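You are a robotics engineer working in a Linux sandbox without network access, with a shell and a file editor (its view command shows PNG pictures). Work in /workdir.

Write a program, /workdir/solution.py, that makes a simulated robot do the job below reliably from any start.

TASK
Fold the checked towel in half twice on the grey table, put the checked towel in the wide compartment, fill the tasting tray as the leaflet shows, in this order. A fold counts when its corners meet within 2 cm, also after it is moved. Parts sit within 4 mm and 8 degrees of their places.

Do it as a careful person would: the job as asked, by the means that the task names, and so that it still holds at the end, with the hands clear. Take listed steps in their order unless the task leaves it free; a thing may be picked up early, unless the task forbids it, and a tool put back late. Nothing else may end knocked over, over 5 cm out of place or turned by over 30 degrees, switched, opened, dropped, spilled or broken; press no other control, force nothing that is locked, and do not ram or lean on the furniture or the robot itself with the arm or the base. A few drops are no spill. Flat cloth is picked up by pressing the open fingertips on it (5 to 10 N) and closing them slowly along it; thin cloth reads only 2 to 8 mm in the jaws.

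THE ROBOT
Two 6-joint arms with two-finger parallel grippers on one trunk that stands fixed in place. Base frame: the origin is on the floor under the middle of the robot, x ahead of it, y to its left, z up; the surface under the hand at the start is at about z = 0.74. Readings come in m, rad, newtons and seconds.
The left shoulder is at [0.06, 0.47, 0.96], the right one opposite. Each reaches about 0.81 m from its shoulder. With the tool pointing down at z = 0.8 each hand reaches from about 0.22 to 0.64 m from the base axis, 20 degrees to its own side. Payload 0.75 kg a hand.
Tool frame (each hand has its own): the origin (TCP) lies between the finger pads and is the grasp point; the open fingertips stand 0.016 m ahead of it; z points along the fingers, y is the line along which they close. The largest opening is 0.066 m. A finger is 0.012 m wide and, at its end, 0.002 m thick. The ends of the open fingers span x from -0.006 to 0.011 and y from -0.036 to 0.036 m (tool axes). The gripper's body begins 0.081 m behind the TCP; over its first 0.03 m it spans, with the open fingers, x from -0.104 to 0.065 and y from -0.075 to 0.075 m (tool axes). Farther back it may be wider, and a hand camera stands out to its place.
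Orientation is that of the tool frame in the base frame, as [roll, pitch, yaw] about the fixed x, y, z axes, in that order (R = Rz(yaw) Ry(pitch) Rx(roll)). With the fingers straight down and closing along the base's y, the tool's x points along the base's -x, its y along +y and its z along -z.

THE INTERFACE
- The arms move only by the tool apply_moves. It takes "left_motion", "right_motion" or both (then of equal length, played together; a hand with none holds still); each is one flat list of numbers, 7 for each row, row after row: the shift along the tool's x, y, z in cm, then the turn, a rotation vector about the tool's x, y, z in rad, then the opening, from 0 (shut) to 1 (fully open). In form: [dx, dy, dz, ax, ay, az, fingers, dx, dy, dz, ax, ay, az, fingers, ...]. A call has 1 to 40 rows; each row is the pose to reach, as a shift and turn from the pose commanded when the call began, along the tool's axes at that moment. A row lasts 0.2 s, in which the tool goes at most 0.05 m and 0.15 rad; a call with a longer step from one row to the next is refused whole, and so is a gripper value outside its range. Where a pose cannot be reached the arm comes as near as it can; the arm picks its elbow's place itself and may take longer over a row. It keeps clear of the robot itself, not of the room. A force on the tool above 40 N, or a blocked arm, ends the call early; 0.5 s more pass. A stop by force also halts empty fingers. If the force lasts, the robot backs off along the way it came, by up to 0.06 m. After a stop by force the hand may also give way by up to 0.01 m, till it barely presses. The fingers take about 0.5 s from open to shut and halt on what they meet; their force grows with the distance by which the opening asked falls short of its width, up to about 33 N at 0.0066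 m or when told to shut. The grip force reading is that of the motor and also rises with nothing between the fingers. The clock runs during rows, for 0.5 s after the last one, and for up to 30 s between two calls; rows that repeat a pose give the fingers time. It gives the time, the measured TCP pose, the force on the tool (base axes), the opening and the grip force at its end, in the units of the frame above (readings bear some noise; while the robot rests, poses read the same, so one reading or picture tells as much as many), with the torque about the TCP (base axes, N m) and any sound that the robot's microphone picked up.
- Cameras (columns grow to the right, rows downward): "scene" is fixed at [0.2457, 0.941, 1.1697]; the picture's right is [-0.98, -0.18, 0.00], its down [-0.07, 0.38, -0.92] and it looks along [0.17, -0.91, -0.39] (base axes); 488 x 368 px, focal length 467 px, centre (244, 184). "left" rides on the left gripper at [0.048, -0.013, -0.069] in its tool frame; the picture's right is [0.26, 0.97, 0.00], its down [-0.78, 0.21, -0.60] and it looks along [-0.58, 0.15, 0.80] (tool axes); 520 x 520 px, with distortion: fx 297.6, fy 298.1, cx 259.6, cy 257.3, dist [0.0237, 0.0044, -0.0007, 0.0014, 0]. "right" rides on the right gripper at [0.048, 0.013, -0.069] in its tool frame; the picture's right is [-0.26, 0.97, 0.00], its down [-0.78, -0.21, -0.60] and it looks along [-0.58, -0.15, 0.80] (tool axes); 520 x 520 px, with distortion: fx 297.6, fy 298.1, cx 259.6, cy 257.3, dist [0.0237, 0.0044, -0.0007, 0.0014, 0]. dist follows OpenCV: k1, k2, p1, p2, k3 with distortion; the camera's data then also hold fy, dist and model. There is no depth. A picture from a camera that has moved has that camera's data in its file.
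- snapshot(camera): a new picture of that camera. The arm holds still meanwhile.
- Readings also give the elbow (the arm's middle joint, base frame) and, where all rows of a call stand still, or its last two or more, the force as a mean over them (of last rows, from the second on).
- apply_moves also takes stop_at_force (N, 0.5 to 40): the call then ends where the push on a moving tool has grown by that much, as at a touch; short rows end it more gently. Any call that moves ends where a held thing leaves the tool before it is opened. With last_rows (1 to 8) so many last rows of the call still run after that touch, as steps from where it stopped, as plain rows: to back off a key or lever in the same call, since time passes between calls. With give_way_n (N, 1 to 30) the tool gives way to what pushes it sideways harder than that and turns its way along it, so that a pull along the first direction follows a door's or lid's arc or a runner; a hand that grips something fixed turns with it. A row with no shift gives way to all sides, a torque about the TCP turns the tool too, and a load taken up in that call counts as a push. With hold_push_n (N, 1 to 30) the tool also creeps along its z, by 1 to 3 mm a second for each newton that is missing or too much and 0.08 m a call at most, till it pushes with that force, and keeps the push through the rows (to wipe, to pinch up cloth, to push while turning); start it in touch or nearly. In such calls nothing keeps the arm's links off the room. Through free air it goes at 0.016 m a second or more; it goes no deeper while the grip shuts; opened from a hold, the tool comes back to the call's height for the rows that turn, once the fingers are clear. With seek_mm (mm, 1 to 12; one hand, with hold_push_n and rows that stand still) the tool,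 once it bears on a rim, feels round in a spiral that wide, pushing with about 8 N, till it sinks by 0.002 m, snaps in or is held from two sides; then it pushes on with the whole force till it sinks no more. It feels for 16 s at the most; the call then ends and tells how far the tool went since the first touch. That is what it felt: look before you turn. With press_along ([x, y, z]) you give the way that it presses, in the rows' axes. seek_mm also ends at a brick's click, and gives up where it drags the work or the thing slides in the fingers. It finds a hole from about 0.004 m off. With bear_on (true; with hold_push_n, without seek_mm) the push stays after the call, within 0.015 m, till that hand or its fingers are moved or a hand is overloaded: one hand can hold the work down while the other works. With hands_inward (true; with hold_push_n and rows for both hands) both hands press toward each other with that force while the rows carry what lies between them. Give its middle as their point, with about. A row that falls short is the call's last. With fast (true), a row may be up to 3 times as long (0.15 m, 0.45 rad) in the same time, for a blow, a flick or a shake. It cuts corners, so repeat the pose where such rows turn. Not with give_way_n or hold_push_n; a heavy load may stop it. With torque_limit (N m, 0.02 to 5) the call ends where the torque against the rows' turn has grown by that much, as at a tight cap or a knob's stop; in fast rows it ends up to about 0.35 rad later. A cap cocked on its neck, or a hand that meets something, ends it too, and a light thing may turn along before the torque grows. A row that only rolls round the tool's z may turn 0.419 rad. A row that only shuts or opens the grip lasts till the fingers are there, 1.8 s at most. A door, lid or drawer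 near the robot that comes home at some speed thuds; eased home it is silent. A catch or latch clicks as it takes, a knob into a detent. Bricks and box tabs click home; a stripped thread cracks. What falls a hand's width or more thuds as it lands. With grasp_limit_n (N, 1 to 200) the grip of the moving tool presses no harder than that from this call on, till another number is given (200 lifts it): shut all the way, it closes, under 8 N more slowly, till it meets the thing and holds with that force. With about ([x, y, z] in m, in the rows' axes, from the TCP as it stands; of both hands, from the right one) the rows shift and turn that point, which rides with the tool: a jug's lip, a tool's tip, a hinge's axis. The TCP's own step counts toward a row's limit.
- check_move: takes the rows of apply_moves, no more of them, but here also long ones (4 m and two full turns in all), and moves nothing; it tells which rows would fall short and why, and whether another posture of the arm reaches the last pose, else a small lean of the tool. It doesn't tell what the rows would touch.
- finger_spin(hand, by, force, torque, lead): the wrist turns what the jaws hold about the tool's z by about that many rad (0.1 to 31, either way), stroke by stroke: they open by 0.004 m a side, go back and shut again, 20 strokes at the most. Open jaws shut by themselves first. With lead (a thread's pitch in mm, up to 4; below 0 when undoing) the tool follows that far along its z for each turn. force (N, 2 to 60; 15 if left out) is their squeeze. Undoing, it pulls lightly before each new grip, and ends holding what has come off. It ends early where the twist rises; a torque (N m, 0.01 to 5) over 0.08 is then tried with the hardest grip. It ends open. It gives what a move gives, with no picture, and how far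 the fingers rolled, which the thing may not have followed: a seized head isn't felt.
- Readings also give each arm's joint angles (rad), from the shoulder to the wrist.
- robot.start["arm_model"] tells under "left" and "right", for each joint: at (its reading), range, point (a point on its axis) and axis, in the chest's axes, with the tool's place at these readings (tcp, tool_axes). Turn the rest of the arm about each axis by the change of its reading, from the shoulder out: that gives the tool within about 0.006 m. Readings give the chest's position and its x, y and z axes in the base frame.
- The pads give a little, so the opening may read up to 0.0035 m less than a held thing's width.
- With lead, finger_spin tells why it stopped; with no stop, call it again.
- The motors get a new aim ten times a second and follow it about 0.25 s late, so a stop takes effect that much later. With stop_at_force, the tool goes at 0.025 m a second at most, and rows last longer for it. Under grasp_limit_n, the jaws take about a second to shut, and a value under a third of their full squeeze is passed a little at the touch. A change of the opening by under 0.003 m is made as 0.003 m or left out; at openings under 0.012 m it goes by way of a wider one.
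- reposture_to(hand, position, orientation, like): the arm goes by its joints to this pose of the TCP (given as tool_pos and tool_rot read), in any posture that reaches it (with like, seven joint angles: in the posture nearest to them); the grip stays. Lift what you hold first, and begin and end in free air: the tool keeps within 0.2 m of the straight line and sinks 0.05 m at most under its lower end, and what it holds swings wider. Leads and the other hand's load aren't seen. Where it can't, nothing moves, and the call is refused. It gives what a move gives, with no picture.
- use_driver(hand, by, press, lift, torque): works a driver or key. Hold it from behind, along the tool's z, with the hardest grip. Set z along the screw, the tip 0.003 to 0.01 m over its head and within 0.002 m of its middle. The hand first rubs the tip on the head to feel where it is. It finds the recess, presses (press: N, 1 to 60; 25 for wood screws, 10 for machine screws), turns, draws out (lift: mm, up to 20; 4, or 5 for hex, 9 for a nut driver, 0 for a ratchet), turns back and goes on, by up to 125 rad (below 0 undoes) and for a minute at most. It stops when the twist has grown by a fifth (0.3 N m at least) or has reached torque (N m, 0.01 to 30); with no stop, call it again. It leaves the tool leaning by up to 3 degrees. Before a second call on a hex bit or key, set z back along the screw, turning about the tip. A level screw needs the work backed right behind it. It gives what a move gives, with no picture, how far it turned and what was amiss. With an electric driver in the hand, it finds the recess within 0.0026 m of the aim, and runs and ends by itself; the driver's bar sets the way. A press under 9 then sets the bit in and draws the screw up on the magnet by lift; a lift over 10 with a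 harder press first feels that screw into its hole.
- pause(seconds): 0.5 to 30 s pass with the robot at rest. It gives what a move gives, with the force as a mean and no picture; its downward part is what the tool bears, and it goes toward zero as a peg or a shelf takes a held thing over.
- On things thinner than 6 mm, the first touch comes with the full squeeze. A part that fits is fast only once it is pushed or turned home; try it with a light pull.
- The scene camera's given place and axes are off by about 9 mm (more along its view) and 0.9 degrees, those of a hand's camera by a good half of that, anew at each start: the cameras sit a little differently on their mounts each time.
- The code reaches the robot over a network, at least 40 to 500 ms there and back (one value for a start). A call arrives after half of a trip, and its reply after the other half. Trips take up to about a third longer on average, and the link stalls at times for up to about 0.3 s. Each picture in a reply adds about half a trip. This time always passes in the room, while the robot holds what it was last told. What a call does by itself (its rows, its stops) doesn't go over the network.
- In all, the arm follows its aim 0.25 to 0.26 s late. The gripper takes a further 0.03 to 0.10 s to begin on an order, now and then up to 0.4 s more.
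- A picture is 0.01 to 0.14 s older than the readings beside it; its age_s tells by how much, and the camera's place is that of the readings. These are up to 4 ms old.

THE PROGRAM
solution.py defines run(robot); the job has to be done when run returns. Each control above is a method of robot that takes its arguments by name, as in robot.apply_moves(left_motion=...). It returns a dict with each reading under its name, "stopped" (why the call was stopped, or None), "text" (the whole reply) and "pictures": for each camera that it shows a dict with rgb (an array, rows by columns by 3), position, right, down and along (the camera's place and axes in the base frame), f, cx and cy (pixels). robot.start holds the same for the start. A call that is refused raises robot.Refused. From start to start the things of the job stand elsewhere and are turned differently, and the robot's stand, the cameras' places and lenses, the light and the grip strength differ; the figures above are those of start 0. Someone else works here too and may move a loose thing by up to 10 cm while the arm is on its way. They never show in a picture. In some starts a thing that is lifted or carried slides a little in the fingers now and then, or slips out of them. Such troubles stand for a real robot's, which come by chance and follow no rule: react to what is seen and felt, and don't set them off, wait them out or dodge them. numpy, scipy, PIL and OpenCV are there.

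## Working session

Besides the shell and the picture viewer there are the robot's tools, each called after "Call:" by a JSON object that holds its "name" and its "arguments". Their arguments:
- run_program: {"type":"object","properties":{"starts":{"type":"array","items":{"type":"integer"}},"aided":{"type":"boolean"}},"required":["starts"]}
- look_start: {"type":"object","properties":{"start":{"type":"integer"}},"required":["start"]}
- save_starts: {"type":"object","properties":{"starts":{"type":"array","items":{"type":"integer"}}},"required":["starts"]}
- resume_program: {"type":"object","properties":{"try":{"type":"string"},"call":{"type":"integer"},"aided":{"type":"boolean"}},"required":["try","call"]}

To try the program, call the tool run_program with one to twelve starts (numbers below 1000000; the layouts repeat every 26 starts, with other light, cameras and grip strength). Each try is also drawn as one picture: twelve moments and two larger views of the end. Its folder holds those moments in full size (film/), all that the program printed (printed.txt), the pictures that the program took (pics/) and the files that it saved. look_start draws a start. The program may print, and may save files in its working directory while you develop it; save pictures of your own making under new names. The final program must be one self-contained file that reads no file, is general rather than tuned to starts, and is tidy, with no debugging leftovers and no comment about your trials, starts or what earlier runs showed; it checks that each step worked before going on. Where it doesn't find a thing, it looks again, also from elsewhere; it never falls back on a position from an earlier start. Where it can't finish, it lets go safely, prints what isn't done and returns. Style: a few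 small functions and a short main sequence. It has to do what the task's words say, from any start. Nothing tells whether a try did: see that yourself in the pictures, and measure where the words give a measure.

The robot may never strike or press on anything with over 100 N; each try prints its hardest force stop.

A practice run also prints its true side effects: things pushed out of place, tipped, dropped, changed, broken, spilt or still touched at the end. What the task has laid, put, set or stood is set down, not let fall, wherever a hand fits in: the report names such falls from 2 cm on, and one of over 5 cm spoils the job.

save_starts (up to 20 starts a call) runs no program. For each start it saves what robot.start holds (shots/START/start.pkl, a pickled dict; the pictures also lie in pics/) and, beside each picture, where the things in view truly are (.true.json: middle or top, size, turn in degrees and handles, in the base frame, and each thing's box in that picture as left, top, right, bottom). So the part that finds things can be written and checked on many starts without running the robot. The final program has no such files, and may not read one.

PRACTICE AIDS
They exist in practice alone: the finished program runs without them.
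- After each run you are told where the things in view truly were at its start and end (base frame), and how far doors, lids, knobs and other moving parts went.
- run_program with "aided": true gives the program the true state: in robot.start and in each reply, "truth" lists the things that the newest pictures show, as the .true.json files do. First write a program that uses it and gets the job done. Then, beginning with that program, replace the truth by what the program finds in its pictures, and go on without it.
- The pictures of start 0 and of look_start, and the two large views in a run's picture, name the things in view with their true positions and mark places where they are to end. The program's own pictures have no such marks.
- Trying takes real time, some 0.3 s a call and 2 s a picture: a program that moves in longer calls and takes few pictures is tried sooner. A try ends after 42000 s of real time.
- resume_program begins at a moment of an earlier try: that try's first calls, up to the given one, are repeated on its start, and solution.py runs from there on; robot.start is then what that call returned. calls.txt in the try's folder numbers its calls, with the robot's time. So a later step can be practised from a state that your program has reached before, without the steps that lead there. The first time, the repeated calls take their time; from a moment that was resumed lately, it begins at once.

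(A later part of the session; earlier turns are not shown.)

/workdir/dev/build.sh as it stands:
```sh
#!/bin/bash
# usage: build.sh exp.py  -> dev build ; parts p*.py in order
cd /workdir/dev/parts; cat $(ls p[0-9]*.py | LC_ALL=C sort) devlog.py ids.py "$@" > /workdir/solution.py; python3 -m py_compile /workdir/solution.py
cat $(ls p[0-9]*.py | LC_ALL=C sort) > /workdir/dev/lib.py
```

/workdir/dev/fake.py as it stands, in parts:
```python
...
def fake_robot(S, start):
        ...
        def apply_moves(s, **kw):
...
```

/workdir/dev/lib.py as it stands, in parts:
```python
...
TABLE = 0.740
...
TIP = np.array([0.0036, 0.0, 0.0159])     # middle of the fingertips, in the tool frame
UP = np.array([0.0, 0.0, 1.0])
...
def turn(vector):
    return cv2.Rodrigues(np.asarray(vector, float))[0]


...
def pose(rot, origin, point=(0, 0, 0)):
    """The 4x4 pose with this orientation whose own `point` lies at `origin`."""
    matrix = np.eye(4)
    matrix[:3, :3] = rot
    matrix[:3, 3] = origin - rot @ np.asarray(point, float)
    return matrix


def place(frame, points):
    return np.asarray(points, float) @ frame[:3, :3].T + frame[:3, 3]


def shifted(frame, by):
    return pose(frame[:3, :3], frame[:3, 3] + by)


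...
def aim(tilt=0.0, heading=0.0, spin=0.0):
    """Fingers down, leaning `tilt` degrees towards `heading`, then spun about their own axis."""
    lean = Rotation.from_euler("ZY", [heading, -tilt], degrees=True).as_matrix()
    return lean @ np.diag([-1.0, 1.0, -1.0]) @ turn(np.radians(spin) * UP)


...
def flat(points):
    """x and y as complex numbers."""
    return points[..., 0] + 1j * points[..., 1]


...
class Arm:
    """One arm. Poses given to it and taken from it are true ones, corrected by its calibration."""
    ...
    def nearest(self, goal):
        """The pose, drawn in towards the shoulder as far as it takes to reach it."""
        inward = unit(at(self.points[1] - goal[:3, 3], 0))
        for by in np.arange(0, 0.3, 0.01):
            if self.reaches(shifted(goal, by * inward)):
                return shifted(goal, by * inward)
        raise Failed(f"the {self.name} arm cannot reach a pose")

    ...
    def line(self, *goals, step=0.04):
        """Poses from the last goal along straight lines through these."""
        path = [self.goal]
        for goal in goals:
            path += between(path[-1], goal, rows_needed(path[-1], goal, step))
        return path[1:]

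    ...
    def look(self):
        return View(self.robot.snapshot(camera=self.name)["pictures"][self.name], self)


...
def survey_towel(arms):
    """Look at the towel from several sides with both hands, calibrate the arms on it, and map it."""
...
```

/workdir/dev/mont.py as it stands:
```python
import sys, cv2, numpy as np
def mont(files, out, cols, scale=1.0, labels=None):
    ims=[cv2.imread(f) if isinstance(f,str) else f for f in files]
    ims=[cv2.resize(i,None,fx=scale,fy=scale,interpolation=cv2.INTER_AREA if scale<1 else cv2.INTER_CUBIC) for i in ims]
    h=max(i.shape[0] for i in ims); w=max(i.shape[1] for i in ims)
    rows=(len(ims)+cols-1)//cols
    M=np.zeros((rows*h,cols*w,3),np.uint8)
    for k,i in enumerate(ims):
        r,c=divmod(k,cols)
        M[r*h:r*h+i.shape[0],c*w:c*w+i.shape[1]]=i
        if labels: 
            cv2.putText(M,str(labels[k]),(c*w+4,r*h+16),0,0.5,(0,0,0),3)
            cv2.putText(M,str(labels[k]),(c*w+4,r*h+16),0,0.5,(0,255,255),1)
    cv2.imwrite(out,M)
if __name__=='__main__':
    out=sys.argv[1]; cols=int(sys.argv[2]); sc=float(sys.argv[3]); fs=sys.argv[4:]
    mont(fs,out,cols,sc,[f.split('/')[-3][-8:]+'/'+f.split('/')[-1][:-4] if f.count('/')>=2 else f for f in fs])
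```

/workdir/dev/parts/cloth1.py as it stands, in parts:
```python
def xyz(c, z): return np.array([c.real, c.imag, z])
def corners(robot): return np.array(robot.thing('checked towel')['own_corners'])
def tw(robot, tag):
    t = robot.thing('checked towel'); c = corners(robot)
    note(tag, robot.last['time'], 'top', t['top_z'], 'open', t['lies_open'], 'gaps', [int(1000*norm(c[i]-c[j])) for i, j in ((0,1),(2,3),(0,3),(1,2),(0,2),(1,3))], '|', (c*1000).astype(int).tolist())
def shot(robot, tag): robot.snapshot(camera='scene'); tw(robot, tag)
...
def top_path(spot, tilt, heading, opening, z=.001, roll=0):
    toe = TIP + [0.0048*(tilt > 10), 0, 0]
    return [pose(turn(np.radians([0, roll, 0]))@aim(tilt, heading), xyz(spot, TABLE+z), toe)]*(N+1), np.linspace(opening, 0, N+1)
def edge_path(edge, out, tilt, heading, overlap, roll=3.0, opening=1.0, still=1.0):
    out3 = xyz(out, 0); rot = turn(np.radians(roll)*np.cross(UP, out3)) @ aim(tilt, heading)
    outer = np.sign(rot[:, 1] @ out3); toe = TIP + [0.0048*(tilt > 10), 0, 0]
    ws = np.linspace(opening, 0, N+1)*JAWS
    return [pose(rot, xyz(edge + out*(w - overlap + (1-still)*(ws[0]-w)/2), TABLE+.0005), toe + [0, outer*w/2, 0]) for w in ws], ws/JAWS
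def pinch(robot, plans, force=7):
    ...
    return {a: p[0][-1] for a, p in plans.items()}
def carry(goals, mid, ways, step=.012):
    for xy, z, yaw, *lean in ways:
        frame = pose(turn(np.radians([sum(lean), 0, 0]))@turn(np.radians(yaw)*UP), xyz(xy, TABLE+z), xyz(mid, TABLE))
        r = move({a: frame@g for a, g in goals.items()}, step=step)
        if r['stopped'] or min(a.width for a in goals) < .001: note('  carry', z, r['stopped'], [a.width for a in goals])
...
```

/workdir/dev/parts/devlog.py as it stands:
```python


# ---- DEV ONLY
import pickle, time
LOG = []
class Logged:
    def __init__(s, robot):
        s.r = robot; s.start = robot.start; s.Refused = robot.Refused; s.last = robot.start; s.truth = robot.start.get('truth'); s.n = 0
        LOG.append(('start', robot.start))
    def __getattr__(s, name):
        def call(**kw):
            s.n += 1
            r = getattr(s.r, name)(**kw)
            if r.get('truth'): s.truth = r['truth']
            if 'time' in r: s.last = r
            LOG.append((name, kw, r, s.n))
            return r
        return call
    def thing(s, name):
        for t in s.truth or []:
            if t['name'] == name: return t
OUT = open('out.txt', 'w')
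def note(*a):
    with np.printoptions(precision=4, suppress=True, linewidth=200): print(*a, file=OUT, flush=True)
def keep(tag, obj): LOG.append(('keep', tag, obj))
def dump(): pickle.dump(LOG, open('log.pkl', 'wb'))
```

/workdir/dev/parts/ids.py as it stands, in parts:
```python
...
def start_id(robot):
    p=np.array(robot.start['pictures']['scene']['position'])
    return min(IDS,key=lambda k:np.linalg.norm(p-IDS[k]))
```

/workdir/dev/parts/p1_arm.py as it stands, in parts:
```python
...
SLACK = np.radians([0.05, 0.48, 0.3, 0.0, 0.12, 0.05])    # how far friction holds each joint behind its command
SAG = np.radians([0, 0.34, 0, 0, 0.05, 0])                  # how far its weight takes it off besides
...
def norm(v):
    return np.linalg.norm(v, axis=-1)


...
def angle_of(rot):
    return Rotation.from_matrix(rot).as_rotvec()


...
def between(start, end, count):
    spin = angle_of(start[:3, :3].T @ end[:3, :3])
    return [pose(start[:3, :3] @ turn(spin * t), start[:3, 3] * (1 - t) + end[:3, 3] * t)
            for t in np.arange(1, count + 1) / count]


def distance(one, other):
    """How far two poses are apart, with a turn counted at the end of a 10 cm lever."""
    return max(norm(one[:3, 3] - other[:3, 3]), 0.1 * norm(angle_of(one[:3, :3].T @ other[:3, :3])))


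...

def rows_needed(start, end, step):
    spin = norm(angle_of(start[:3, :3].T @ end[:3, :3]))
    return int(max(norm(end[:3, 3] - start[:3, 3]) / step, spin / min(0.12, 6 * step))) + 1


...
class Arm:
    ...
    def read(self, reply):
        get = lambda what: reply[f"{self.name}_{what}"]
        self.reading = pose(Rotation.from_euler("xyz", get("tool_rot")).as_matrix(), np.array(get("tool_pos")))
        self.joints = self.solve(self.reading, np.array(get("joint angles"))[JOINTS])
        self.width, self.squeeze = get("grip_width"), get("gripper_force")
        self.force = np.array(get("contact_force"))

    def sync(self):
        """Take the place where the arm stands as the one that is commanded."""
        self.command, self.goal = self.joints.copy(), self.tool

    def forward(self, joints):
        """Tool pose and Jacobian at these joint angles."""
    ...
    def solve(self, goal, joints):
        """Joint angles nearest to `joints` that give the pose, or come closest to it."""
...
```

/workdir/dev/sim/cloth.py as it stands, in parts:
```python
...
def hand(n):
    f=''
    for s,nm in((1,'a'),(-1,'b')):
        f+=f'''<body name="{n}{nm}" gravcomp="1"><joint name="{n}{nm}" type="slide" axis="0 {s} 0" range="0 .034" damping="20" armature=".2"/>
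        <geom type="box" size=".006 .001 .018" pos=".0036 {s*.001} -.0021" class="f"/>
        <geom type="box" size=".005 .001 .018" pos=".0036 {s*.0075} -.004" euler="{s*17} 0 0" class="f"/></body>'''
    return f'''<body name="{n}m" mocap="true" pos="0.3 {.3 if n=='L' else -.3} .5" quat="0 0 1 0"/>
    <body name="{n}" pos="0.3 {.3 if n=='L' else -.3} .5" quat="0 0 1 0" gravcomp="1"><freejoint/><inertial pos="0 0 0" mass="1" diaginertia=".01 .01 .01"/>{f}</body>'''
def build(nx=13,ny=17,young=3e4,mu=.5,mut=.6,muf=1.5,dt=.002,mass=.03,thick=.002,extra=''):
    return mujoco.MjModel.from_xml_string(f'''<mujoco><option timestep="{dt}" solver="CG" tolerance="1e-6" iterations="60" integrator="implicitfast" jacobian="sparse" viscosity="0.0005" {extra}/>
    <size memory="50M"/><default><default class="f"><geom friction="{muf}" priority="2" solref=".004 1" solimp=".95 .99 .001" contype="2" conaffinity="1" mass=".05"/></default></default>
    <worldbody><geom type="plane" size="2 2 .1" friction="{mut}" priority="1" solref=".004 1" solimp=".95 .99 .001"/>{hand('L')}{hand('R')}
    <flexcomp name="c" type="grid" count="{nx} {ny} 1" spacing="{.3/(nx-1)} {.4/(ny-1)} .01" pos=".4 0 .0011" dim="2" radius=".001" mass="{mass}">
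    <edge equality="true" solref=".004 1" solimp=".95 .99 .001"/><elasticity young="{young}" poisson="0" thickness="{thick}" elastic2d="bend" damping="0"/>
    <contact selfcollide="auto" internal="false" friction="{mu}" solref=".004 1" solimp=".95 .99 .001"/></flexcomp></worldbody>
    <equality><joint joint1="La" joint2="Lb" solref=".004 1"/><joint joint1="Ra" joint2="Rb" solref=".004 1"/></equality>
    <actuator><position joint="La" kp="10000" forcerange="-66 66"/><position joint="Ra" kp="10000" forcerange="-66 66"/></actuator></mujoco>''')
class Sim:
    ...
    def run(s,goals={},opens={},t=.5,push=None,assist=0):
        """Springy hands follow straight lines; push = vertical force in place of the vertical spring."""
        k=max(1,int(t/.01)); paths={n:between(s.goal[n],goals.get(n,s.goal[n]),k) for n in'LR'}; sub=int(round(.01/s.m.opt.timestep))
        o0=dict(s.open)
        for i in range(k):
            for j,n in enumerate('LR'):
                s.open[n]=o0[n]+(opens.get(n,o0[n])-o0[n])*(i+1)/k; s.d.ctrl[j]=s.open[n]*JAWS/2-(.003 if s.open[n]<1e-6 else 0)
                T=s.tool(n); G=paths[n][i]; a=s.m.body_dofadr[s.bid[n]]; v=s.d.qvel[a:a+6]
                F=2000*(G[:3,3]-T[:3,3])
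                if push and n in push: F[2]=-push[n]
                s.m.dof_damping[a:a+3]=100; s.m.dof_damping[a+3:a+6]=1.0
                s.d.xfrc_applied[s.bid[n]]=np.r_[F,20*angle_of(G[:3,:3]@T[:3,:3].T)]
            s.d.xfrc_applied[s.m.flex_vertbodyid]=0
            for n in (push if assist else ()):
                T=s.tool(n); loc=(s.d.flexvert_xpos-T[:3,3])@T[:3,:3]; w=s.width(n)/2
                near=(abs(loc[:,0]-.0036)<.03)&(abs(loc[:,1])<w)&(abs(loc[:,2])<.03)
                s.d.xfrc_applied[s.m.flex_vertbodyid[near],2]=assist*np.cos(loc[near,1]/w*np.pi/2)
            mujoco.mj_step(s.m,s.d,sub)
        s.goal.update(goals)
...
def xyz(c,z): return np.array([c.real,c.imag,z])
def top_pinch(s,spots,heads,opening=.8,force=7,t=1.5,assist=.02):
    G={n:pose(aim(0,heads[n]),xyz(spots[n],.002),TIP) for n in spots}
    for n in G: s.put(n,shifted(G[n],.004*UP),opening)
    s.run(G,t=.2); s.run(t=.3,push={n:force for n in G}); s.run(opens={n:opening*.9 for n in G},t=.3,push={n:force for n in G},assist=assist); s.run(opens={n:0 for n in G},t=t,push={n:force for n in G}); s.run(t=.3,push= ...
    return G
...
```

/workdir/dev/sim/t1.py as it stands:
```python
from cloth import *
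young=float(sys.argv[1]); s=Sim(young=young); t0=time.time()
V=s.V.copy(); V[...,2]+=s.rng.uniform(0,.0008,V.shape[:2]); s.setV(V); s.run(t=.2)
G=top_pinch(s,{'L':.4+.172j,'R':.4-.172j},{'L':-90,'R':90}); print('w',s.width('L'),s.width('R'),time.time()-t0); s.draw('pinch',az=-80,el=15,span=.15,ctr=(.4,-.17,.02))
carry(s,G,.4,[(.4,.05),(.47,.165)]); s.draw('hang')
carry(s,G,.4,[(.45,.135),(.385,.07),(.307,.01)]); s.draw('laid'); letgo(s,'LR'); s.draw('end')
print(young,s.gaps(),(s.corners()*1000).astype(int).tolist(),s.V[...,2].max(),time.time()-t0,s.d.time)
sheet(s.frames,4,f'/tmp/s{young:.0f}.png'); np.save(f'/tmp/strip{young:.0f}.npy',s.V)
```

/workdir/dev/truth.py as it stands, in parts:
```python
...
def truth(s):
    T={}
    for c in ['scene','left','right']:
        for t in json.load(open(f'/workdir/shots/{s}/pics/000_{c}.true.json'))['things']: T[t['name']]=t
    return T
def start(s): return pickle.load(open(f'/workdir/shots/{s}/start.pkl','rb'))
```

View /workdir/dev/m.png

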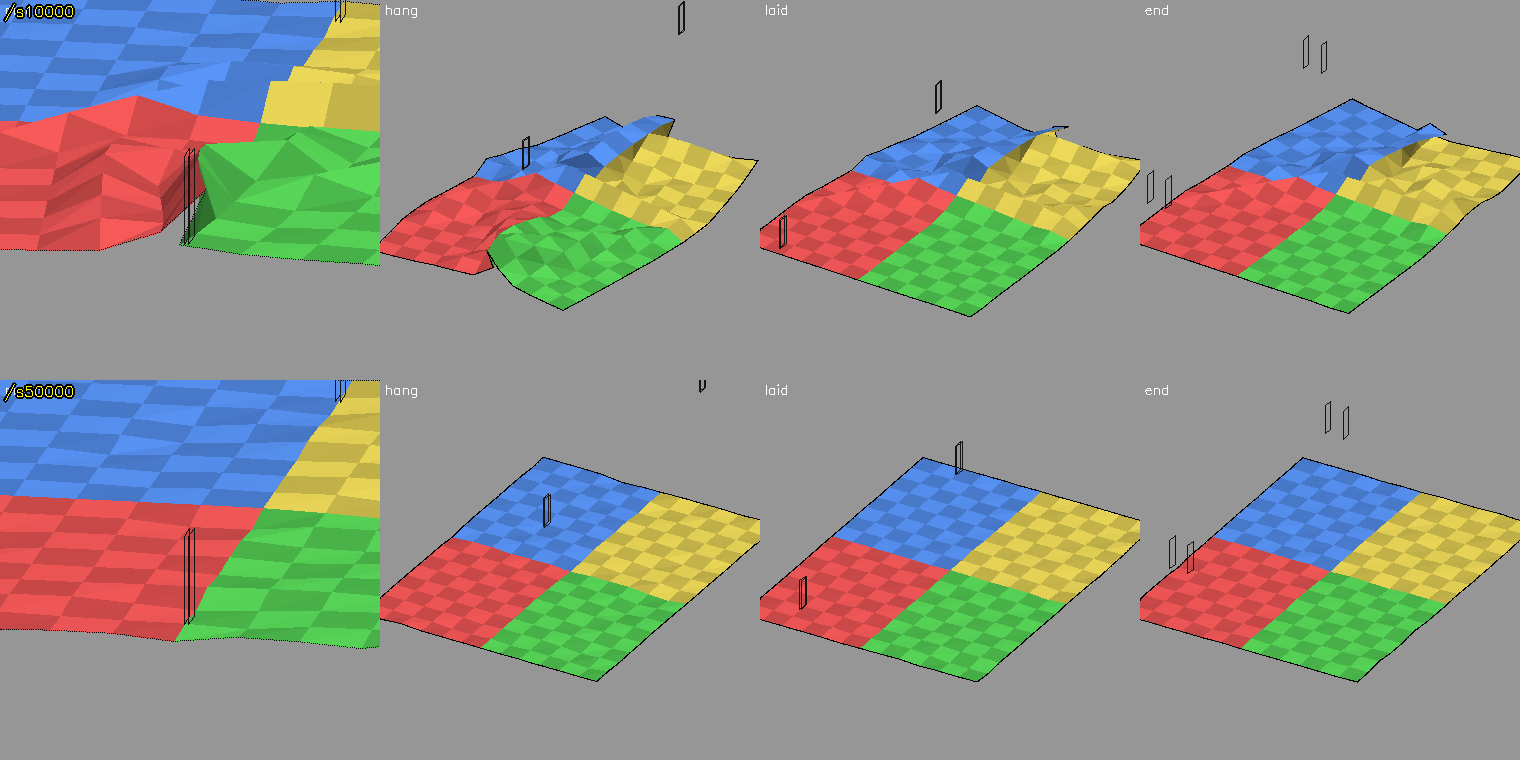

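```bash
cd /workdir/dev/sim; sed -i 's/friction="{muf}" priority="2" solref=".004 1" solimp=".95 .99 .001"/friction="{muf}" priority="2" solref=".004 1" solimp=".995 .999 .001"/; s/friction="{mut}" priority="1" solref=".004 1" solimp=".95 .99 .001"/friction="{mut}" priority="1" solref=".004 1" solimp=".995 .999 .001"/; s/forcerange="-66 66"/forcerange="-3 3"/g; s/force=7,t=1.5/force=.8,t=1.5/; s/range="0 .034" damping="20"/range="0 .034" damping="10"/; s/s.m.dof_damping\[a:a+3\]=100/s.m.dof_damping[a:a+3]=[100,100,30 if push and n in push else 100]/' cloth.py
(python3 t1.py 1e4 & python3 t1.py 5e4; wait) 2>&1 | tail; python3 ../mont.py ../m.png 1 1 /tmp/s10000.png /tmp/s50000.png
```

```text
w -0.0005557517792149985 -0.00045603498979310985 2.2904670238494873
10000.0 [105, 300, 287, 268, 333, 325] [[322, -156, 0], [426, -172, 2], [594, 37, 0], [309, 130, 1]] 0.07442803034727975 7.948014736175537 9.419999999999815
w -0.0004009120651734301 -0.00046917709039427874 2.5648486614227295
50000.0 [300, 155, 321, 398, 477, 288] [[384, -196, 4], [617, -6, 0], [340, 279, 0], [361, 124, 0]] 0.08476980698985485 8.841299533843994 9.419999999999815
```

View /workdir/dev/m.png

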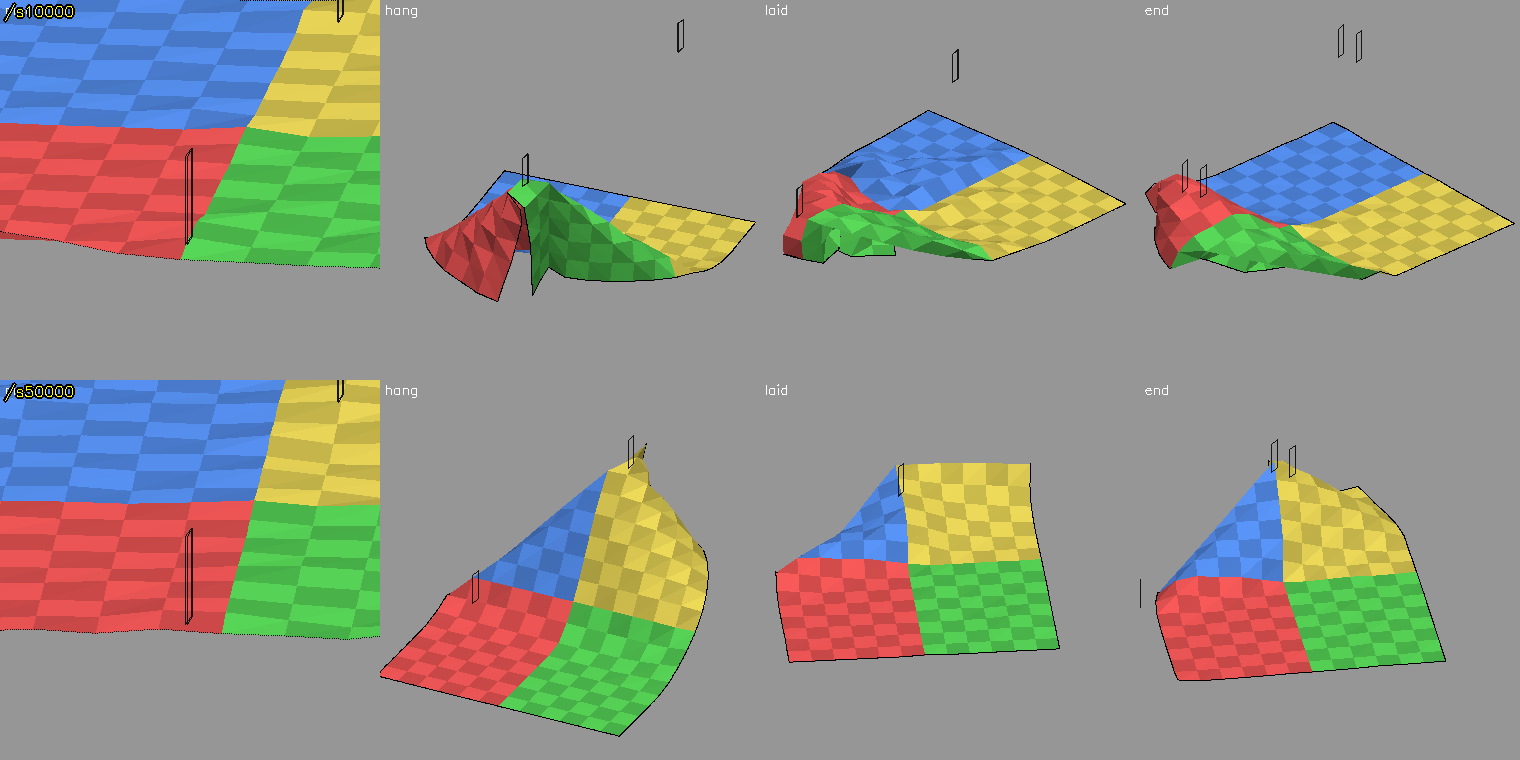

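```bash
cd /workdir/dev
cat > parts/p1b_play.py <<'E'


def as_rows(frames, openings):
    return [round(float(v), 5) for frame, opening in zip(frames, np.clip(openings, 0, 1))
            for v in (*100 * frame[:3, 3], *angle_of(frame[:3, :3]), opening)]


def evened(tables):
    """The arms' tables of joint commands and openings, with rows put in wherever a step is too long."""
    frames = [[arm.forward(row[:6])[0] for row in table] for arm, table in tables.items()]
    parts = np.max([[rows_needed(one, other, 0.048, 0.14) for one, other in zip(f, f[1:])] for f in frames], 0)
    times = np.concatenate([k + np.arange(1, count + 1) / count for k, count in enumerate(parts)])
    return {arm: np.transpose([np.interp(times, range(len(table)), column) for column in table.T])
            for arm, table in tables.items()}


def play(paths, openings=None, free=True, **options):
    """Move one or both arms along their paths; `openings` gives an arm's opening at the end, or for each row.

    `free` tells that the arms end in free air, where what they lag can be put down to friction alone.
    """
    count, tables = max(len(path) for path in paths.values()), {}
    for arm, path in paths.items():
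        wanted = (openings or {}).get(arm, arm.opening)
        grips = np.linspace(arm.opening, wanted, count + 1)[1:] if np.isscalar(wanted) else np.array(wanted)
        commands = arm.commands(path + path[-1:] * (count - len(path)))
        tables[arm] = np.vstack([np.r_[arm.command, arm.opening], np.c_[commands, np.clip(grips, 0, 1)]])
    tables = evened(tables)
    for first in range(0, len(tables[arm]), 40):
        parts = {arm: table[first:first + 40] for arm, table in tables.items()}
        reply = arm.robot.apply_moves(**{f"{arm.name}_motion": arm.rows(part[:, :6], part[:, 6])
                                         for arm, part in parts.items()}, **options)
        for arm, part in parts.items():
            arm.read(reply)
            arm.goal, arm.command, arm.opening = paths[arm][-1], part[-1, :6], float(part[-1, 6])
        if reply["stopped"]:
            for arm in paths:
                arm.sync()
            return reply
    for arm in paths if free else ():
        arm.command = arm.joints - SAG + SLACK * arm.heading
    return reply


def move(goals, openings=None, step=0.04, within=None, **options):
    """Take the arms to their poses together along straight lines, and correct until they are `within` so much."""
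    count = max(rows_needed(arm.goal, goal, step) for arm, goal in goals.items())
    reply = play({arm: between(arm.goal, goal, count) + [goal] for arm, goal in goals.items()}, openings, **options)
    for _ in range(4 if within else 0):
        astray = {arm: [goal] * 2 for arm, goal in goals.items() if distance(arm.tool, goal) > within}
        if reply["stopped"] or not astray:
            break
        reply = play(astray)
    return reply


def rub(openings, paths=None, **options):
    """Rows for arms that bear on something: an opening for each row, and poses that keep the present push."""
    rows = {}
    for arm, grips in openings.items():
        path = (paths or {}).get(arm, [arm.goal])
        frames = [np.linalg.inv(arm.goal) @ path[min(k, len(path) - 1)] for k in range(len(grips))]
        rows[f"{arm.name}_motion"] = as_rows(frames, grips)
        arm.command = arm.solve(arm.forward(arm.command)[0] @ frames[-1], arm.command)
        arm.goal, arm.opening = arm.goal @ frames[-1], float(np.clip(grips[-1], 0, 1))
    reply = arm.robot.apply_moves(**rows, **options)
    for arm in openings:
        arm.read(reply)
        if reply["stopped"]:
            arm.sync()
    return reply
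E
python3 - <<'E'
p='/workdir/dev/parts/p1_arm.py'; s=open(p).read()
s=s.replace('''def rows_needed(start, end, step):
    spin = norm(angle_of(start[:3, :3].T @ end[:3, :3]))
    return int(max(norm(end[:3, 3] - start[:3, 3]) / step, spin / min(0.12, 6 * step))) + 1''','''def rows_needed(start, end, step, swing=0.12):
    spin = norm(angle_of(start[:3, :3].T @ end[:3, :3]))
    return int(max(norm(end[:3, 3] - start[:3, 3]) / step, spin / min(swing, 6 * step))) + 1''')
open(p,'w').write(s)
E
cat fake.py dry9.py; cat ../runs/010_start0/out.txt | head -20; sed -n 1,60p parts/exp7.py
```

```text
"""Dry run of solution.py against a kinematic fake (no pictures): catches typos and reach problems."""
import sys, numpy as np, pickle, importlib.util, os, copy
from scipy.spatial.transform import Rotation
def fake_robot(S, start):
    class Fake:
        class Refused(Exception): pass
        def __init__(s):
            s.start=start; s.arms={n:S.Arm(s,n) for n in('left','right')}; s.state={k:v for k,v in start.items()}; s.t=0
        def apply_moves(s, **kw):
            for n,a in s.arms.items():
                rows=kw.get(n+'_motion')
                if rows is None: continue
                rows=np.array(rows).reshape(-1,7); assert len(rows)<=40
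                base=a.forward(a.joints)[0]; prev=np.eye(4)
                for r in rows:
                    f=S.pose(S.turn(r[3:6]),r[:3]/100)
                    assert S.norm(f[:3,3]-prev[:3,3])<.05 and S.norm(S.angle_of(prev[:3,:3].T@f[:3,:3]))<.15, 'step'
                    prev=f; a.joints=a.solve(base@f,a.joints)
                T=a.forward(a.joints)[0]; j=np.zeros(7); j[S.JOINTS]=a.joints
                s.state.update({n+'_tool_pos':T[:3,3],n+'_tool_rot':Rotation.from_matrix(T[:3,:3]).as_euler('xyz'),n+'_joint angles':j,n+'_grip_width':max(.002,rows[-1,6]*.066)})
            s.t+=len(rows if rows is not None else np.array(kw['left_motion']).reshape(-1,7))*.2+.7
            return dict(s.state,stopped=None,time=s.t)
        def snapshot(s,camera): return dict(pictures=start['pictures'])
    return Fake()
import os,sys; sys.path.insert(0,'/workdir'); os.makedirs('/tmp/dry',exist_ok=True)
from fake import *; from truth import *
os.chdir('/tmp/dry'); import solution as S
S.SAG=S.SAG*0; S.SLACK=S.SLACK*0
for s in S.VARS:
    st=start(s); T=truth(s); st['truth']=list(T.values()); c=S.flat(np.array(T['checked towel']['own_corners']))
    S.survey_towel=lambda arms: (lambda p: c[0]+p*(c[1]-c[0])/abs(c[1]-c[0]))
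    tr=T['tasting tray']['centre']; x0=max(min(tr[0]-.145,c.real.min()),.28); y=max(c.mean().imag,tr[1]+.393); yE=tr[1]+.393
    def shot(robot,tag):
        if tag=='fold1': robot.thing('checked towel')['own_corners']=[[x0,y-.2,.74]]*2+[[x0,y+.2,.74]]*2
        if tag=='top': robot.thing('checked towel')['own_corners']=[[x0,yE+.01,.74]]*4
    S.shot=shot; S.note=lambda *a: print(*a) if 'Trace' in str(a) or 'Failed' in str(a) else None
    r=fake_robot(S,st); S.run(r); print(s,r.t,x0,y)
0 ('top', 0.7, 0.04, 0.04, 1)
gauge (-0.004621879028157437-0.005059512574729738j)
 press [array([0.0011, 0.0004, 0.0039]), array([0.0028, 0.0023, 0.0027])] [array([ 1.1, -1.2, 10.4]), array([-6.1, -7.3,  8.5])]
 closed [0.0023, 0.0023] [array([0.0016, 0.0001, 0.004 ]), array([0.0047, 0.0057, 0.0025])]
fold1 55.6 top 0.757 open 0.54 gaps [11, 8, 402, 403, 409, 396] | [[442, -190, 741], [451, -184, 743], [443, 219, 742], [438, 212, 741]]
seen 63.5 top 0.757 open 0.54 gaps [11, 8, 402, 403, 409, 396] | [[442, -190, 741], [451, -184, 743], [443, 219, 742], [438, 212, 741]]
over 69.5 top 0.757 open 0.54 gaps [11, 8, 402, 403, 409, 396] | [[442, -190, 741], [451, -184, 743], [443, 219, 742], [438, 212, 741]]
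 press [array([ 0.0025, -0.    ,  0.0044]), array([0.0044, 0.0029, 0.0026])] [array([-8.8, 10.3, 11.5]), array([-2.1, -7.7, 10.1])]
 closed [0.0028, 0.0046] [array([ 0.0157, -0.0026,  0.0062]), array([0.0063, 0.0054, 0.0029])]
lift 84.5 top 0.795 open 0.43 gaps [15, 6, 367, 356, 369, 353] | [[408, -177, 741], [416, -164, 743], [443, 191, 742], [437, 189, 741]]
hang 88.9 top 0.981 open 0.13 gaps [61, 50, 99, 67, 119, 74] | [[381, 106, 757], [420, 101, 804], [462, 143, 836], [439, 173, 803]]
  forces [array([ 1.2, -2.6, -4.7]), array([ -3.9, -17.6,  -2.8])] [0.0028, 0.0016]
laid 96.8 top 0.781 open 0.29 gaps [59, 68, 50, 61, 87, 11] | [[388, 85, 741], [428, 41, 741], [475, 81, 741], [417, 44, 741]]
fold2 100.2 top 0.78 open 0.3 gaps [59, 69, 50, 63, 87, 10] | [[388, 85, 741], [428, 41, 741], [475, 84, 741], [418, 44, 741]]
crease (0.34762812097184254-0.13855951257472976j) planned (0.3613386826401046-0.10500000000000001j)
 press [array([-0.0006, -0.0013,  0.0017])] [array([-1.2, -0.5, 11.2])]
 closed [0.0037] [array([ 0.0024, -0.0041,  0.0042])]
hang 125.6 top 1.0 open 0.13 gaps [114, 144, 25, 102, 162, 113] | [[300, -86, 752], [388, -96, 825], [442, -17, 789], [316, -70, 741]]
turned 130.4 top 1.005 open 0.14 gaps [118, 206, 79, 103, 152, 181] | [[490, -323, 759], [467, -413, 833], [534, -468, 777], [540, -262, 764]]
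end 145.6 top 0.804 open 0.29 gaps [100, 219, 77, 68, 150, 177] | [[490, -325, 749], [454, -419, 749], [492, -475, 757], [530, -259, 758]]
VARS = {0:('top',.7,.040,.040,1), 1:('top',.5,.035,.035,1), 2:('edge',1,.040,.045,0), 3:('top',.7,.030,.030,1), 4:('edge',1,.030,.040,1), 10:('top',.8,.045,.050,0), 7:('top',.6,.035,.040,1), 8:('edge',1,.035,.035,1)}
def run(robot):
    sid = start_id(robot); robot = Logged(robot)
    arms = L, R = Arm(robot, 'left'), Arm(robot, 'right')
    mode, opening, overlap, overlap3, still3 = VARS[sid]; note(sid, VARS[sid])
    try:
        gauge, x0, y = fold1(robot, arms)
        move({a: a.nearest(pose(aim(-15, 0), xyz(x0+.01+y+a.side*.16j, .89))) for a in arms}); L.look(); R.look()
        move({a: a.nearest(pose(aim(0, -90*a.side), xyz(x0+.08+y+a.side*.19j, .88))) for a in arms}); L.look(); R.look(); shot(robot, 'seen')
        c = flat(corners(robot)) + gauge
        far = c.mean(); along = (c[2]+c[3]-c[0]-c[1]); along /= abs(along); out = along/1j; yaw = np.degrees(np.angle(out))
        far -= out*0.5*abs(((c[1]+c[2]-c[0]-c[3])/2/out).real)
        near = far - .148*out
        plans = {L: edge_path(far, out, 38, yaw-90, overlap)}
        plans[R] = top_path(near+.025*out, 38, yaw, opening, .003) if mode == 'top' else edge_path(near, -out, 38, yaw+90, .02, opening=.6)
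        move({a: shifted(p[0][0], np.array([0, a.side*.08, .08])) for a, p in plans.items()})
        move({a: shifted(p[0][0], .04*UP) for a, p in plans.items()}, step=.02); shot(robot, 'over')
        goals = pinch(robot, plans); L.look(); R.look()
        mid = (far+near)/2; y1 = -.08j + mid.real; ln = 15*(mode == 'top')
        carry(goals, mid, [(mid, .05, 0)]); shot(robot, 'lift')
        carry(goals, mid, [(y1+.205j, .215, -yaw, ln)]); shot(robot, 'hang'); note('  forces', [a.force for a in goals], [a.width for a in goals])
        carry(goals, mid, [(y1+.19j, .185, -yaw, ln), (y1+.095j, .09, -yaw, ln/2), (y1-.005j, .012, -yaw)]); shot(robot, 'laid')
        letgo(arms, .5); shot(robot, 'fold2')
        move({L: L.nearest(pose(aim(-10, -60), xyz(y1+.26j-.06, .90))), R: R.nearest(pose(aim(-10, 60), xyz(y1-.06j-.06, .90)))}); L.look(); R.look()
        move({L: pose(aim(-15,0), np.array([.33,.32,1.0]))}); L.look()
        c = flat(corners(robot)) + gauge
        crease = c.mean() - .075 - .197j; note('crease', crease, 'planned', y1-.025j)
        plans = {R: edge_path(crease, -1j, 15, 0, overlap3, still=still3)}
        move({R: shifted(plans[R][0][0], .05*UP)}); R.look()
        goals = pinch(robot, plans); R.look()
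        tray = robot.thing('tasting tray')['centre']; home = tray[0]+1j*(tray[1]-.041) + gauge
        mid = flat(place(goals[R], TIP))
        carry(goals, mid, [(mid+.02j, .05, 0), (mid+.06j, .15, 0), (mid+.03j, .25, 0)]); shot(robot, 'hang')
        carry(goals, mid, [(home+.10, .25, -90)], step=.02); shot(robot, 'turned')
        carry(goals, mid, [(home+.10, .19, -90), (home+.0, .095, -90), (home-.095, .022, -90)])
        letgo([R], .5); move({R: pose(aim(-15, 0), xyz(home-.08, .93))}); R.look(); shot(robot, 'end')
        block = tray[0]+1j*(tray[1]+.10) + gauge
        move({R: R.nearest(pose(aim(-10, 0), xyz(block-.10, .90))), L: L.nearest(pose(aim(-15,0), np.array([.5,.35,1.0])))}); R.look(); L.look()
        move({R: R.nearest(pose(aim(0, 90), xyz(block-.06j, .88))), L: L.nearest(pose(aim(0,-40), np.array([.42,.42,.95])))}); R.look(); L.look()
        for name in ('honey pot', 'honey dipper', 'pot lid', 'pale honey jar', 'dark honey jar'):
            t = robot.thing(name)
            if not t: continue
            p = flat(np.array(t['centre'])) + gauge; h = np.degrees(np.angle(p-(.06+.47j)))
            move({L: L.nearest(pose(aim(10, h), xyz(p-.03*np.exp(1j*np.radians(h)), .90)))}); L.look()
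    except Failed as e:
        import traceback; note(traceback.format_exc()[-700:])
    finally:
        dump()
```

```bash
cd /workdir/dev; python3 - <<'E'
s=open('parts/cloth1.py').read()
head=s[:s.index('def carry(')]
head=head.replace('''[int(1000*norm(c[i]-c[j])) for i, j in ((0,1),(2,3),(0,3),(1,2),(0,2),(1,3))], '|', (c*1000).astype(int).tolist())''','''[int(1000*norm(c[i]-c[j])) for i, j in ((0,1),(2,3),(0,3),(1,2),(0,2),(1,3))], '|', (c*1000).astype(int).tolist()); keep(tag, c)''')
open('parts/cloth2.py','w').write(head+'''def leaned(lean): return turn(np.radians(np.cross(UP, xyz(complex(lean), 0))))
def carry(goals, mid, ways, step=.012):
    """ways: place, height, yaw, lean (complex degrees: the way the hand's body goes)"""
    paths = {a: [a.goal] for a in goals}
    for xy, z, yaw, *lean in ways:
        frame = pose(leaned(sum(lean))@turn(np.radians(yaw)*UP), xyz(xy, TABLE+z), xyz(mid, TABLE))
        count = max(rows_needed(paths[a][-1], frame@g, step) for a, g in goals.items())
        for a, g in goals.items(): paths[a] += between(paths[a][-1], frame@g, count)
    r = play({a: p[1:]+p[-1:] for a, p in paths.items()})
    if r['stopped'] or min(a.width for a in goals) < .001: note('  carry', z, r['stopped'], [a.width for a in goals])
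def letgo(arms, opening=.35):
    rub({a: np.linspace(0, opening, 4)[1:] for a in arms})
    move({a: shifted(a.goal, .05*UP) for a in arms}, step=.015)
def gaze(target, far, tilt, heading):
    rot = aim(tilt, heading); d = rot @ np.array([-np.sin(.3), 0, np.cos(.3)])
    return pose(rot, target - far*d, [.048, 0, -.069])
def slide(jobs, z=.004, force=3):
    """jobs: arm -> (spot, by, tilt, heading)"""
    g = {a: pose(aim(t, h), xyz(s, TABLE+z), TIP) for a, (s, by, t, h) in jobs.items()}
    move({a: shifted(p, .02*UP) for a, p in g.items()}, {a: 0 for a in g})
    move(g, step=.007, free=False)
    down = [round(float(v), 3) for v in -list(g.values())[0][2, :3]]
    rub({a: [0]*4 for a in g}, hold_push_n=force, press_along=down); t0 = {a: a.tip for a in g}
    n = int(max(abs(j[1]) for j in jobs.values())/.004)+1
    rub({a: [0]*(n+1) for a in g}, {a: between(g[a], shifted(g[a], xyz(jobs[a][1], 0)), n) for a in g}, hold_push_n=force, press_along=down)
    note(' slide', [(np.round(jobs[a][1]*1000), np.round((a.tip-t0[a])*1000), np.round(t0[a][2], 4), a.force) for a in g])
    move({a: shifted(a.goal, .04*UP) for a in g}, step=.015)
LAND = {'A': [(.175,.165,0), (.155,.135,0), (.09,.07,0), (.012,.010,0)],
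        'B': [(.225,.165,0), (.195,.12,0), (.11,.05,0), (.012,.010,0)],
        'C': [(.175,.165,0), (.155,.135,0), (.09,.07,-15), (.015,.012,-33)],
        'D': [(.225,.165,0), (.195,.12,0), (.11,.05,-15), (.015,.012,-33)]}
def fold1(robot, arms, land, bias=.001, opening=.8, inset=.028, force=7):
    L, R = arms
    sheet = survey_towel(arms); keep('calib', {a.name: (a.offsets, a.remount) for a in arms})
    gauge = np.mean(sheet(np.array([0,.3,.3+.4j,.4j])) - flat(corners(robot))); keep('gauge', gauge); note('gauge', np.round(gauge, 4))
    tray = flat(np.array(robot.thing('tasting tray')['centre'])) + gauge
    x0 = max(min(tray.real-.145, sheet(np.array([0, .4j])).real.min()), .28)
    spots = {a: sheet(.15+bias+.2j+a.side*(.2-inset)*1j) for a in arms}; mid = (spots[L]+spots[R])/2
    yaw = np.degrees(np.angle((spots[L]-spots[R])/1j))
    plans = {a: top_path(spots[a], 0, yaw-90*a.side, opening) for a in arms}
    move({a: a.nearest(shifted(p[0][0], .10*UP)) for a, p in plans.items()}, {L: 1, R: 1}); L.look(); R.look()
    goals = pinch(robot, plans, force)
    carry(goals, mid, [(mid, .02, 0)])
    empty = [a for a in arms if a.width < .001]
    if empty:
        note('RETRY', [a.name for a in empty])
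        carry(goals, mid, [(mid, .003, 0)]); letgo(arms, .8); shot(robot, 'retry')
        c = flat(corners(robot)) + gauge; along = (c[2]+c[3]-c[0]-c[1]); along /= abs(along)
        spots = {R: (c[0]+c[1])/2 + (inset+.007)*along, L: (c[2]+c[3])/2 - (inset-.007)*along}; mid = (spots[L]+spots[R])/2
        plans = {a: top_path(spots[a], 0, yaw-90*a.side, opening) for a in arms}
        goals = pinch(robot, plans, 9)
    y = max(mid.imag, tray.imag+.148+.245)*1j
    carry(goals, mid, [(mid, .05, 0)] + [(x0+dx+y, z, -yaw, lean) for dx, z, lean in LAND[land]])
    letgo(arms); shot(robot, 'fold1')
    return gauge, x0, y, tray
''')
E
cat > parts/exp10.py <<'E'
#        land, flip (tilt, overlap, open, inset, lean, wipe), transfer (kind, overlap, roll, opening, lean)
F1, F2, F3 = (15,.036,.85,.072,0,0), (20,.036,.85,.072,18,1), (20,.030,.75,.085,0,1)
VARS = {0:('A',F1,('spine',.040,7,.9,0)), 1:('B',F2,('spine',.035,7,.85,30)), 2:('C',F3,('spine',.035,15,.85,20)), 4:('D',F1,('end',.040,7,.9,0)),
        7:('B',F2,('end',.035,7,.85,30)), 8:('D',F3,('end',.035,20,.85,30)), 10:('C',F1,('spine',.030,7,.75,30)), 11:('D',F2,('spine',.045,7,1,30)),
        12:('B',F3,('end',.030,12,.75,30)), 13:('C',F2,('spine',.040,20,.9,30)), 3:('A',F2,('spine',.035,10,.85,0)), 9:('C',F1,('end',.035,10,.85,15))}
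def flip(robot, arms, gauge, tray, tilt, overlap, opening, inset, lean, wipe):
    L, R = arms
    c = flat(corners(robot)) + gauge
    out = (c[0]+c[1]-c[2]-c[3]); out /= abs(out); yaw = np.degrees(np.angle(out*1j))
    end = (c[0]+c[1])/2 - inset*out*1j
    plans = {R: edge_path(end, out, tilt, yaw, overlap, opening=opening)}
    move({R: shifted(plans[R][0][0], .05*UP), L: L.nearest(gaze(xyz(end+.30j, .745), .26, 10, -60))}, {L: 1, R: 1})
    goals = pinch(robot, plans)
    mid = flat(place(goals[R], TIP)); yE = tray.imag+.148+.235
    drag = (c[2]+c[3]).imag/2 - yE
    carry(goals, mid, [(mid+.01j, .06, 0), (mid-.02j, .21, 0), (mid-.02j-(drag-.136)*1j, .21, 0)], step=.02)
    move({L: L.nearest(gaze(xyz(end.real+(yE-.03)*1j, .745), .26, 25, -75)), R: shifted(R.goal, np.array([0, yE-.21-R.goal[1,3], -.015]))}, step=.02); L.look(); shot(robot, 'top')
    c = flat(corners(robot)) + gauge; left = (c[2]+c[3])/2 - inset; note('left end', np.round(left, 3), yE)
    if lean: move({L: shifted(L.goal, np.array([0, .10, .03]))})
    back = -10*bool(lean or wipe)
    carry(goals, mid, [(left-.12j, .115, 0), (left-.05j, .04, 0, back/2+lean*.5j), (left-.018j, .012, 0, back+lean*1j)]); L.look(); shot(robot, 'down')
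    rub({R: [.2, .4, .6, .6]})
    if wipe: play({R: R.line(pose(aim(30, 0), R.tip+[0, .04, .004], TIP), pose(aim(30, 0), R.tip+[0, .04, .04], TIP), step=.012)})
    else: move({R: shifted(R.goal, np.array([0, -.005, .04]))}, step=.015)
    move({R: pose(aim(-5, 0), xyz(left-.12j-.03, .89))}, {R: 1}); L.look(); R.look(); shot(robot, 'fold2')
    move({L: pose(aim(-15,0), np.array([.33,.32,1.0]))})
def transfer(robot, arms, gauge, tray, kind, overlap, roll, opening, lean):
    L, R = arms
    c = flat(corners(robot)) + gauge; home = tray-.041j
    if kind == 'end':
        plans = {R: edge_path(c.mean() - .075 - .197j, -1j, 5, 0, overlap, roll, opening)}
    else:
        plans = {R: edge_path(c.mean() - .147 - .10j, -1, 10, 90, overlap, roll, opening)}
    move({R: shifted(plans[R][0][0], .05*UP)}); R.look()
    goals = pinch(robot, plans); mid = flat(place(goals[R], TIP))
    if kind == 'end':
        un = (roll-3)*1j
        carry(goals, mid, [(mid+.02j, .05, 0), (mid+.05j, .15, 0, un), (mid+.03j, .245, 0, un)], step=.015); shot(robot, 'hang')
        carry(goals, mid, [(home+.11, .245, -90, roll-3)], step=.02)
        carry(goals, mid, [(home+.105, .185, -90, roll), (home+.005, .095, -90, roll-lean/2), (home-.085, .022, -90, roll-lean)]); shot(robot, 'laid')
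    else:
        un = roll-3
        carry(goals, mid, [(mid+.02, .05, 0), (mid+.06, .13, 0, un), (mid+.06, .20, 0, un)], step=.015); shot(robot, 'hang')
        carry(goals, mid, [(home-.10j, .20, -90, -un*1j)], step=.02); shot(robot, 'turned')
        carry(goals, mid, [(home-.10j, .16, -90, -un*1j), (home-.07j, .135, -90, -un*1j), (home, .075, -90, (lean/2-un)*1j), (home+.058j, .026, -90, (lean-un)*1j)]); shot(robot, 'laid')
    letgo([R], .5); move({R: pose(aim(-15, 0), xyz(home-.08, .93))}, {R: 1}); R.look(); shot(robot, 'end')
def run(robot):
    sid = start_id(robot); robot = Logged(robot)
    arms = L, R = Arm(robot, 'left'), Arm(robot, 'right')
    v = VARS[sid]; note(sid, v)
    try:
        gauge, x0, y, tray = fold1(robot, arms, v[0])
        move({a: a.nearest(pose(aim(-10, -45*a.side), xyz(x0+.03+y+a.side*.17j, .90))) for a in arms}, {L: 1, R: 1}); L.look(); R.look()
        for _ in range(2):
            c = flat(corners(robot)) + gauge
            by = {R: c[0]+.009j-c[1], L: c[3]+.006j-c[2]}
            if max(map(abs, by.values())) > .06: return
            jobs = {a: (c[1 if a is R else 2]-.025-.025j*a.side, d*(1+.002/abs(d)), 0, -90*a.side) for a, d in by.items() if abs(d) > .006}
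            if not jobs: break
            slide(jobs); shot(robot, 'slid')
        if max(abs(np.diff(flat(corners(robot))))[[0, 2]]) > .03: return
        flip(robot, arms, gauge, tray, *v[1])
        c = flat(corners(robot)) + gauge; d = (c[2]+c[3])/2 - (c[0]+c[1])/2
        if .008 < abs(d) < .05:
            slide({R: (c[0]-.025-.025j, d*(1+.002/abs(d)), 25, 60)}, z=.008); shot(robot, 'slid2')
        transfer(robot, arms, gauge, tray, *v[2])
        c = flat(corners(robot)) + gauge; d = (c[2]+c[3])/2 - (c[0]+c[1])/2
        if .008 < abs(d) < .05:
            slide({R: (c[0]-.025+.025j, d*(1+.002/abs(d)), 0, 0)}, z=.016); shot(robot, 'slid3')
            move({R: pose(aim(-15, 0), xyz(tray-.041j-.08, .93))}, {R: 1}); R.look()
    except Failed as e:
        import traceback; note(traceback.format_exc()[-700:])
    finally:
        dump()
E
./build.sh cloth2.py exp10.py
cat > dry10.py <<'E'
import os,sys; sys.path.insert(0,'/workdir'); os.makedirs('/tmp/dry',exist_ok=True)
from fake import *; from truth import *
os.chdir('/tmp/dry'); import solution as S
S.SAG=S.SAG*0; S.SLACK=S.SLACK*0
for s in S.VARS:
    st=start(s); T=truth(s); st['truth']=list(T.values()); c=S.flat(np.array(T['checked towel']['own_corners']))
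    S.survey_towel=lambda arms: (lambda p: c[0]+p*(c[1]-c[0])/abs(c[1]-c[0]))
    tr=T['tasting tray']['centre']; x0=max(min(tr[0]-.145,c.real.min()),.28); y=max(c.mean().imag,tr[1]+.393); yE=tr[1]+.393
    def shot(robot,tag):
        t=robot.thing('checked towel')
        if tag=='fold1': t['own_corners']=[[x0+.15,y-.2,.74]]*2+[[x0+.15,y+.2,.74]]*2
        if tag=='top': t['own_corners']=[[x0+.15,yE-.01,.74]]*2+[[x0+.15,yE+.005,.74]]*2
        if tag=='end': t['own_corners']=[[tr[0]+.1,tr[1]-.11,.74]]*2+[[tr[0]+.11,tr[1]-.11,.74]]*2
    S.shot=shot; S.note=lambda *a: print(*a) if 'Trace' in str(a) or 'Failed' in str(a) else None
    r=fake_robot(S,st); S.run(r); print(s,round(r.t),round(x0,3),round(y,3))
E
python3 dry10.py
```

```text
0 125 0.28 0.038
1 130 0.28 0.038
2 127 0.28 0.038
4 130 0.28 0.038
7 137 0.28 0.038
8 136 0.28 0.038
10 126 0.28 0.038
11 131 0.28 0.038
12 134 0.28 0.038Traceback (most recent call last):
  File "/workdir/dev/dry10.py", line 8, in <module>
    tr=T['tasting tray']['centre']; x0=max(min(tr[0]-.145,c.real.min()),.28); y=max(c.mean().imag,tr[1]+.393); yE=tr[1]+.393
       ~^^^^^^^^^^^^^^^^
KeyError: 'tasting tray'
```

```bash
cd /workdir/dev; python3 - <<'E'
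p='parts/devlog.py'; s=open(p).read()
s=s.replace("if r.get('truth'): s.truth = r['truth']","if r.get('truth'): s.truth = r['truth'] + [t for t in s.truth or [] if t['name'] not in [u['name'] for u in r['truth']]]")
open(p,'w').write(s)
E
sed -i 's/ 13:(/ 16:(/' parts/exp10.py; ./build.sh cloth2.py exp10.py; sed -i 's/for s in S.VARS:/for s in (map(int,sys.argv[1:]) if sys.argv[1:] else S.VARS):/' dry10.py; python3 dry10.py 16 3 9
```

```text
16 129 0.28 0.038
3 128 0.315 0.038
9 129 0.315 0.038
```

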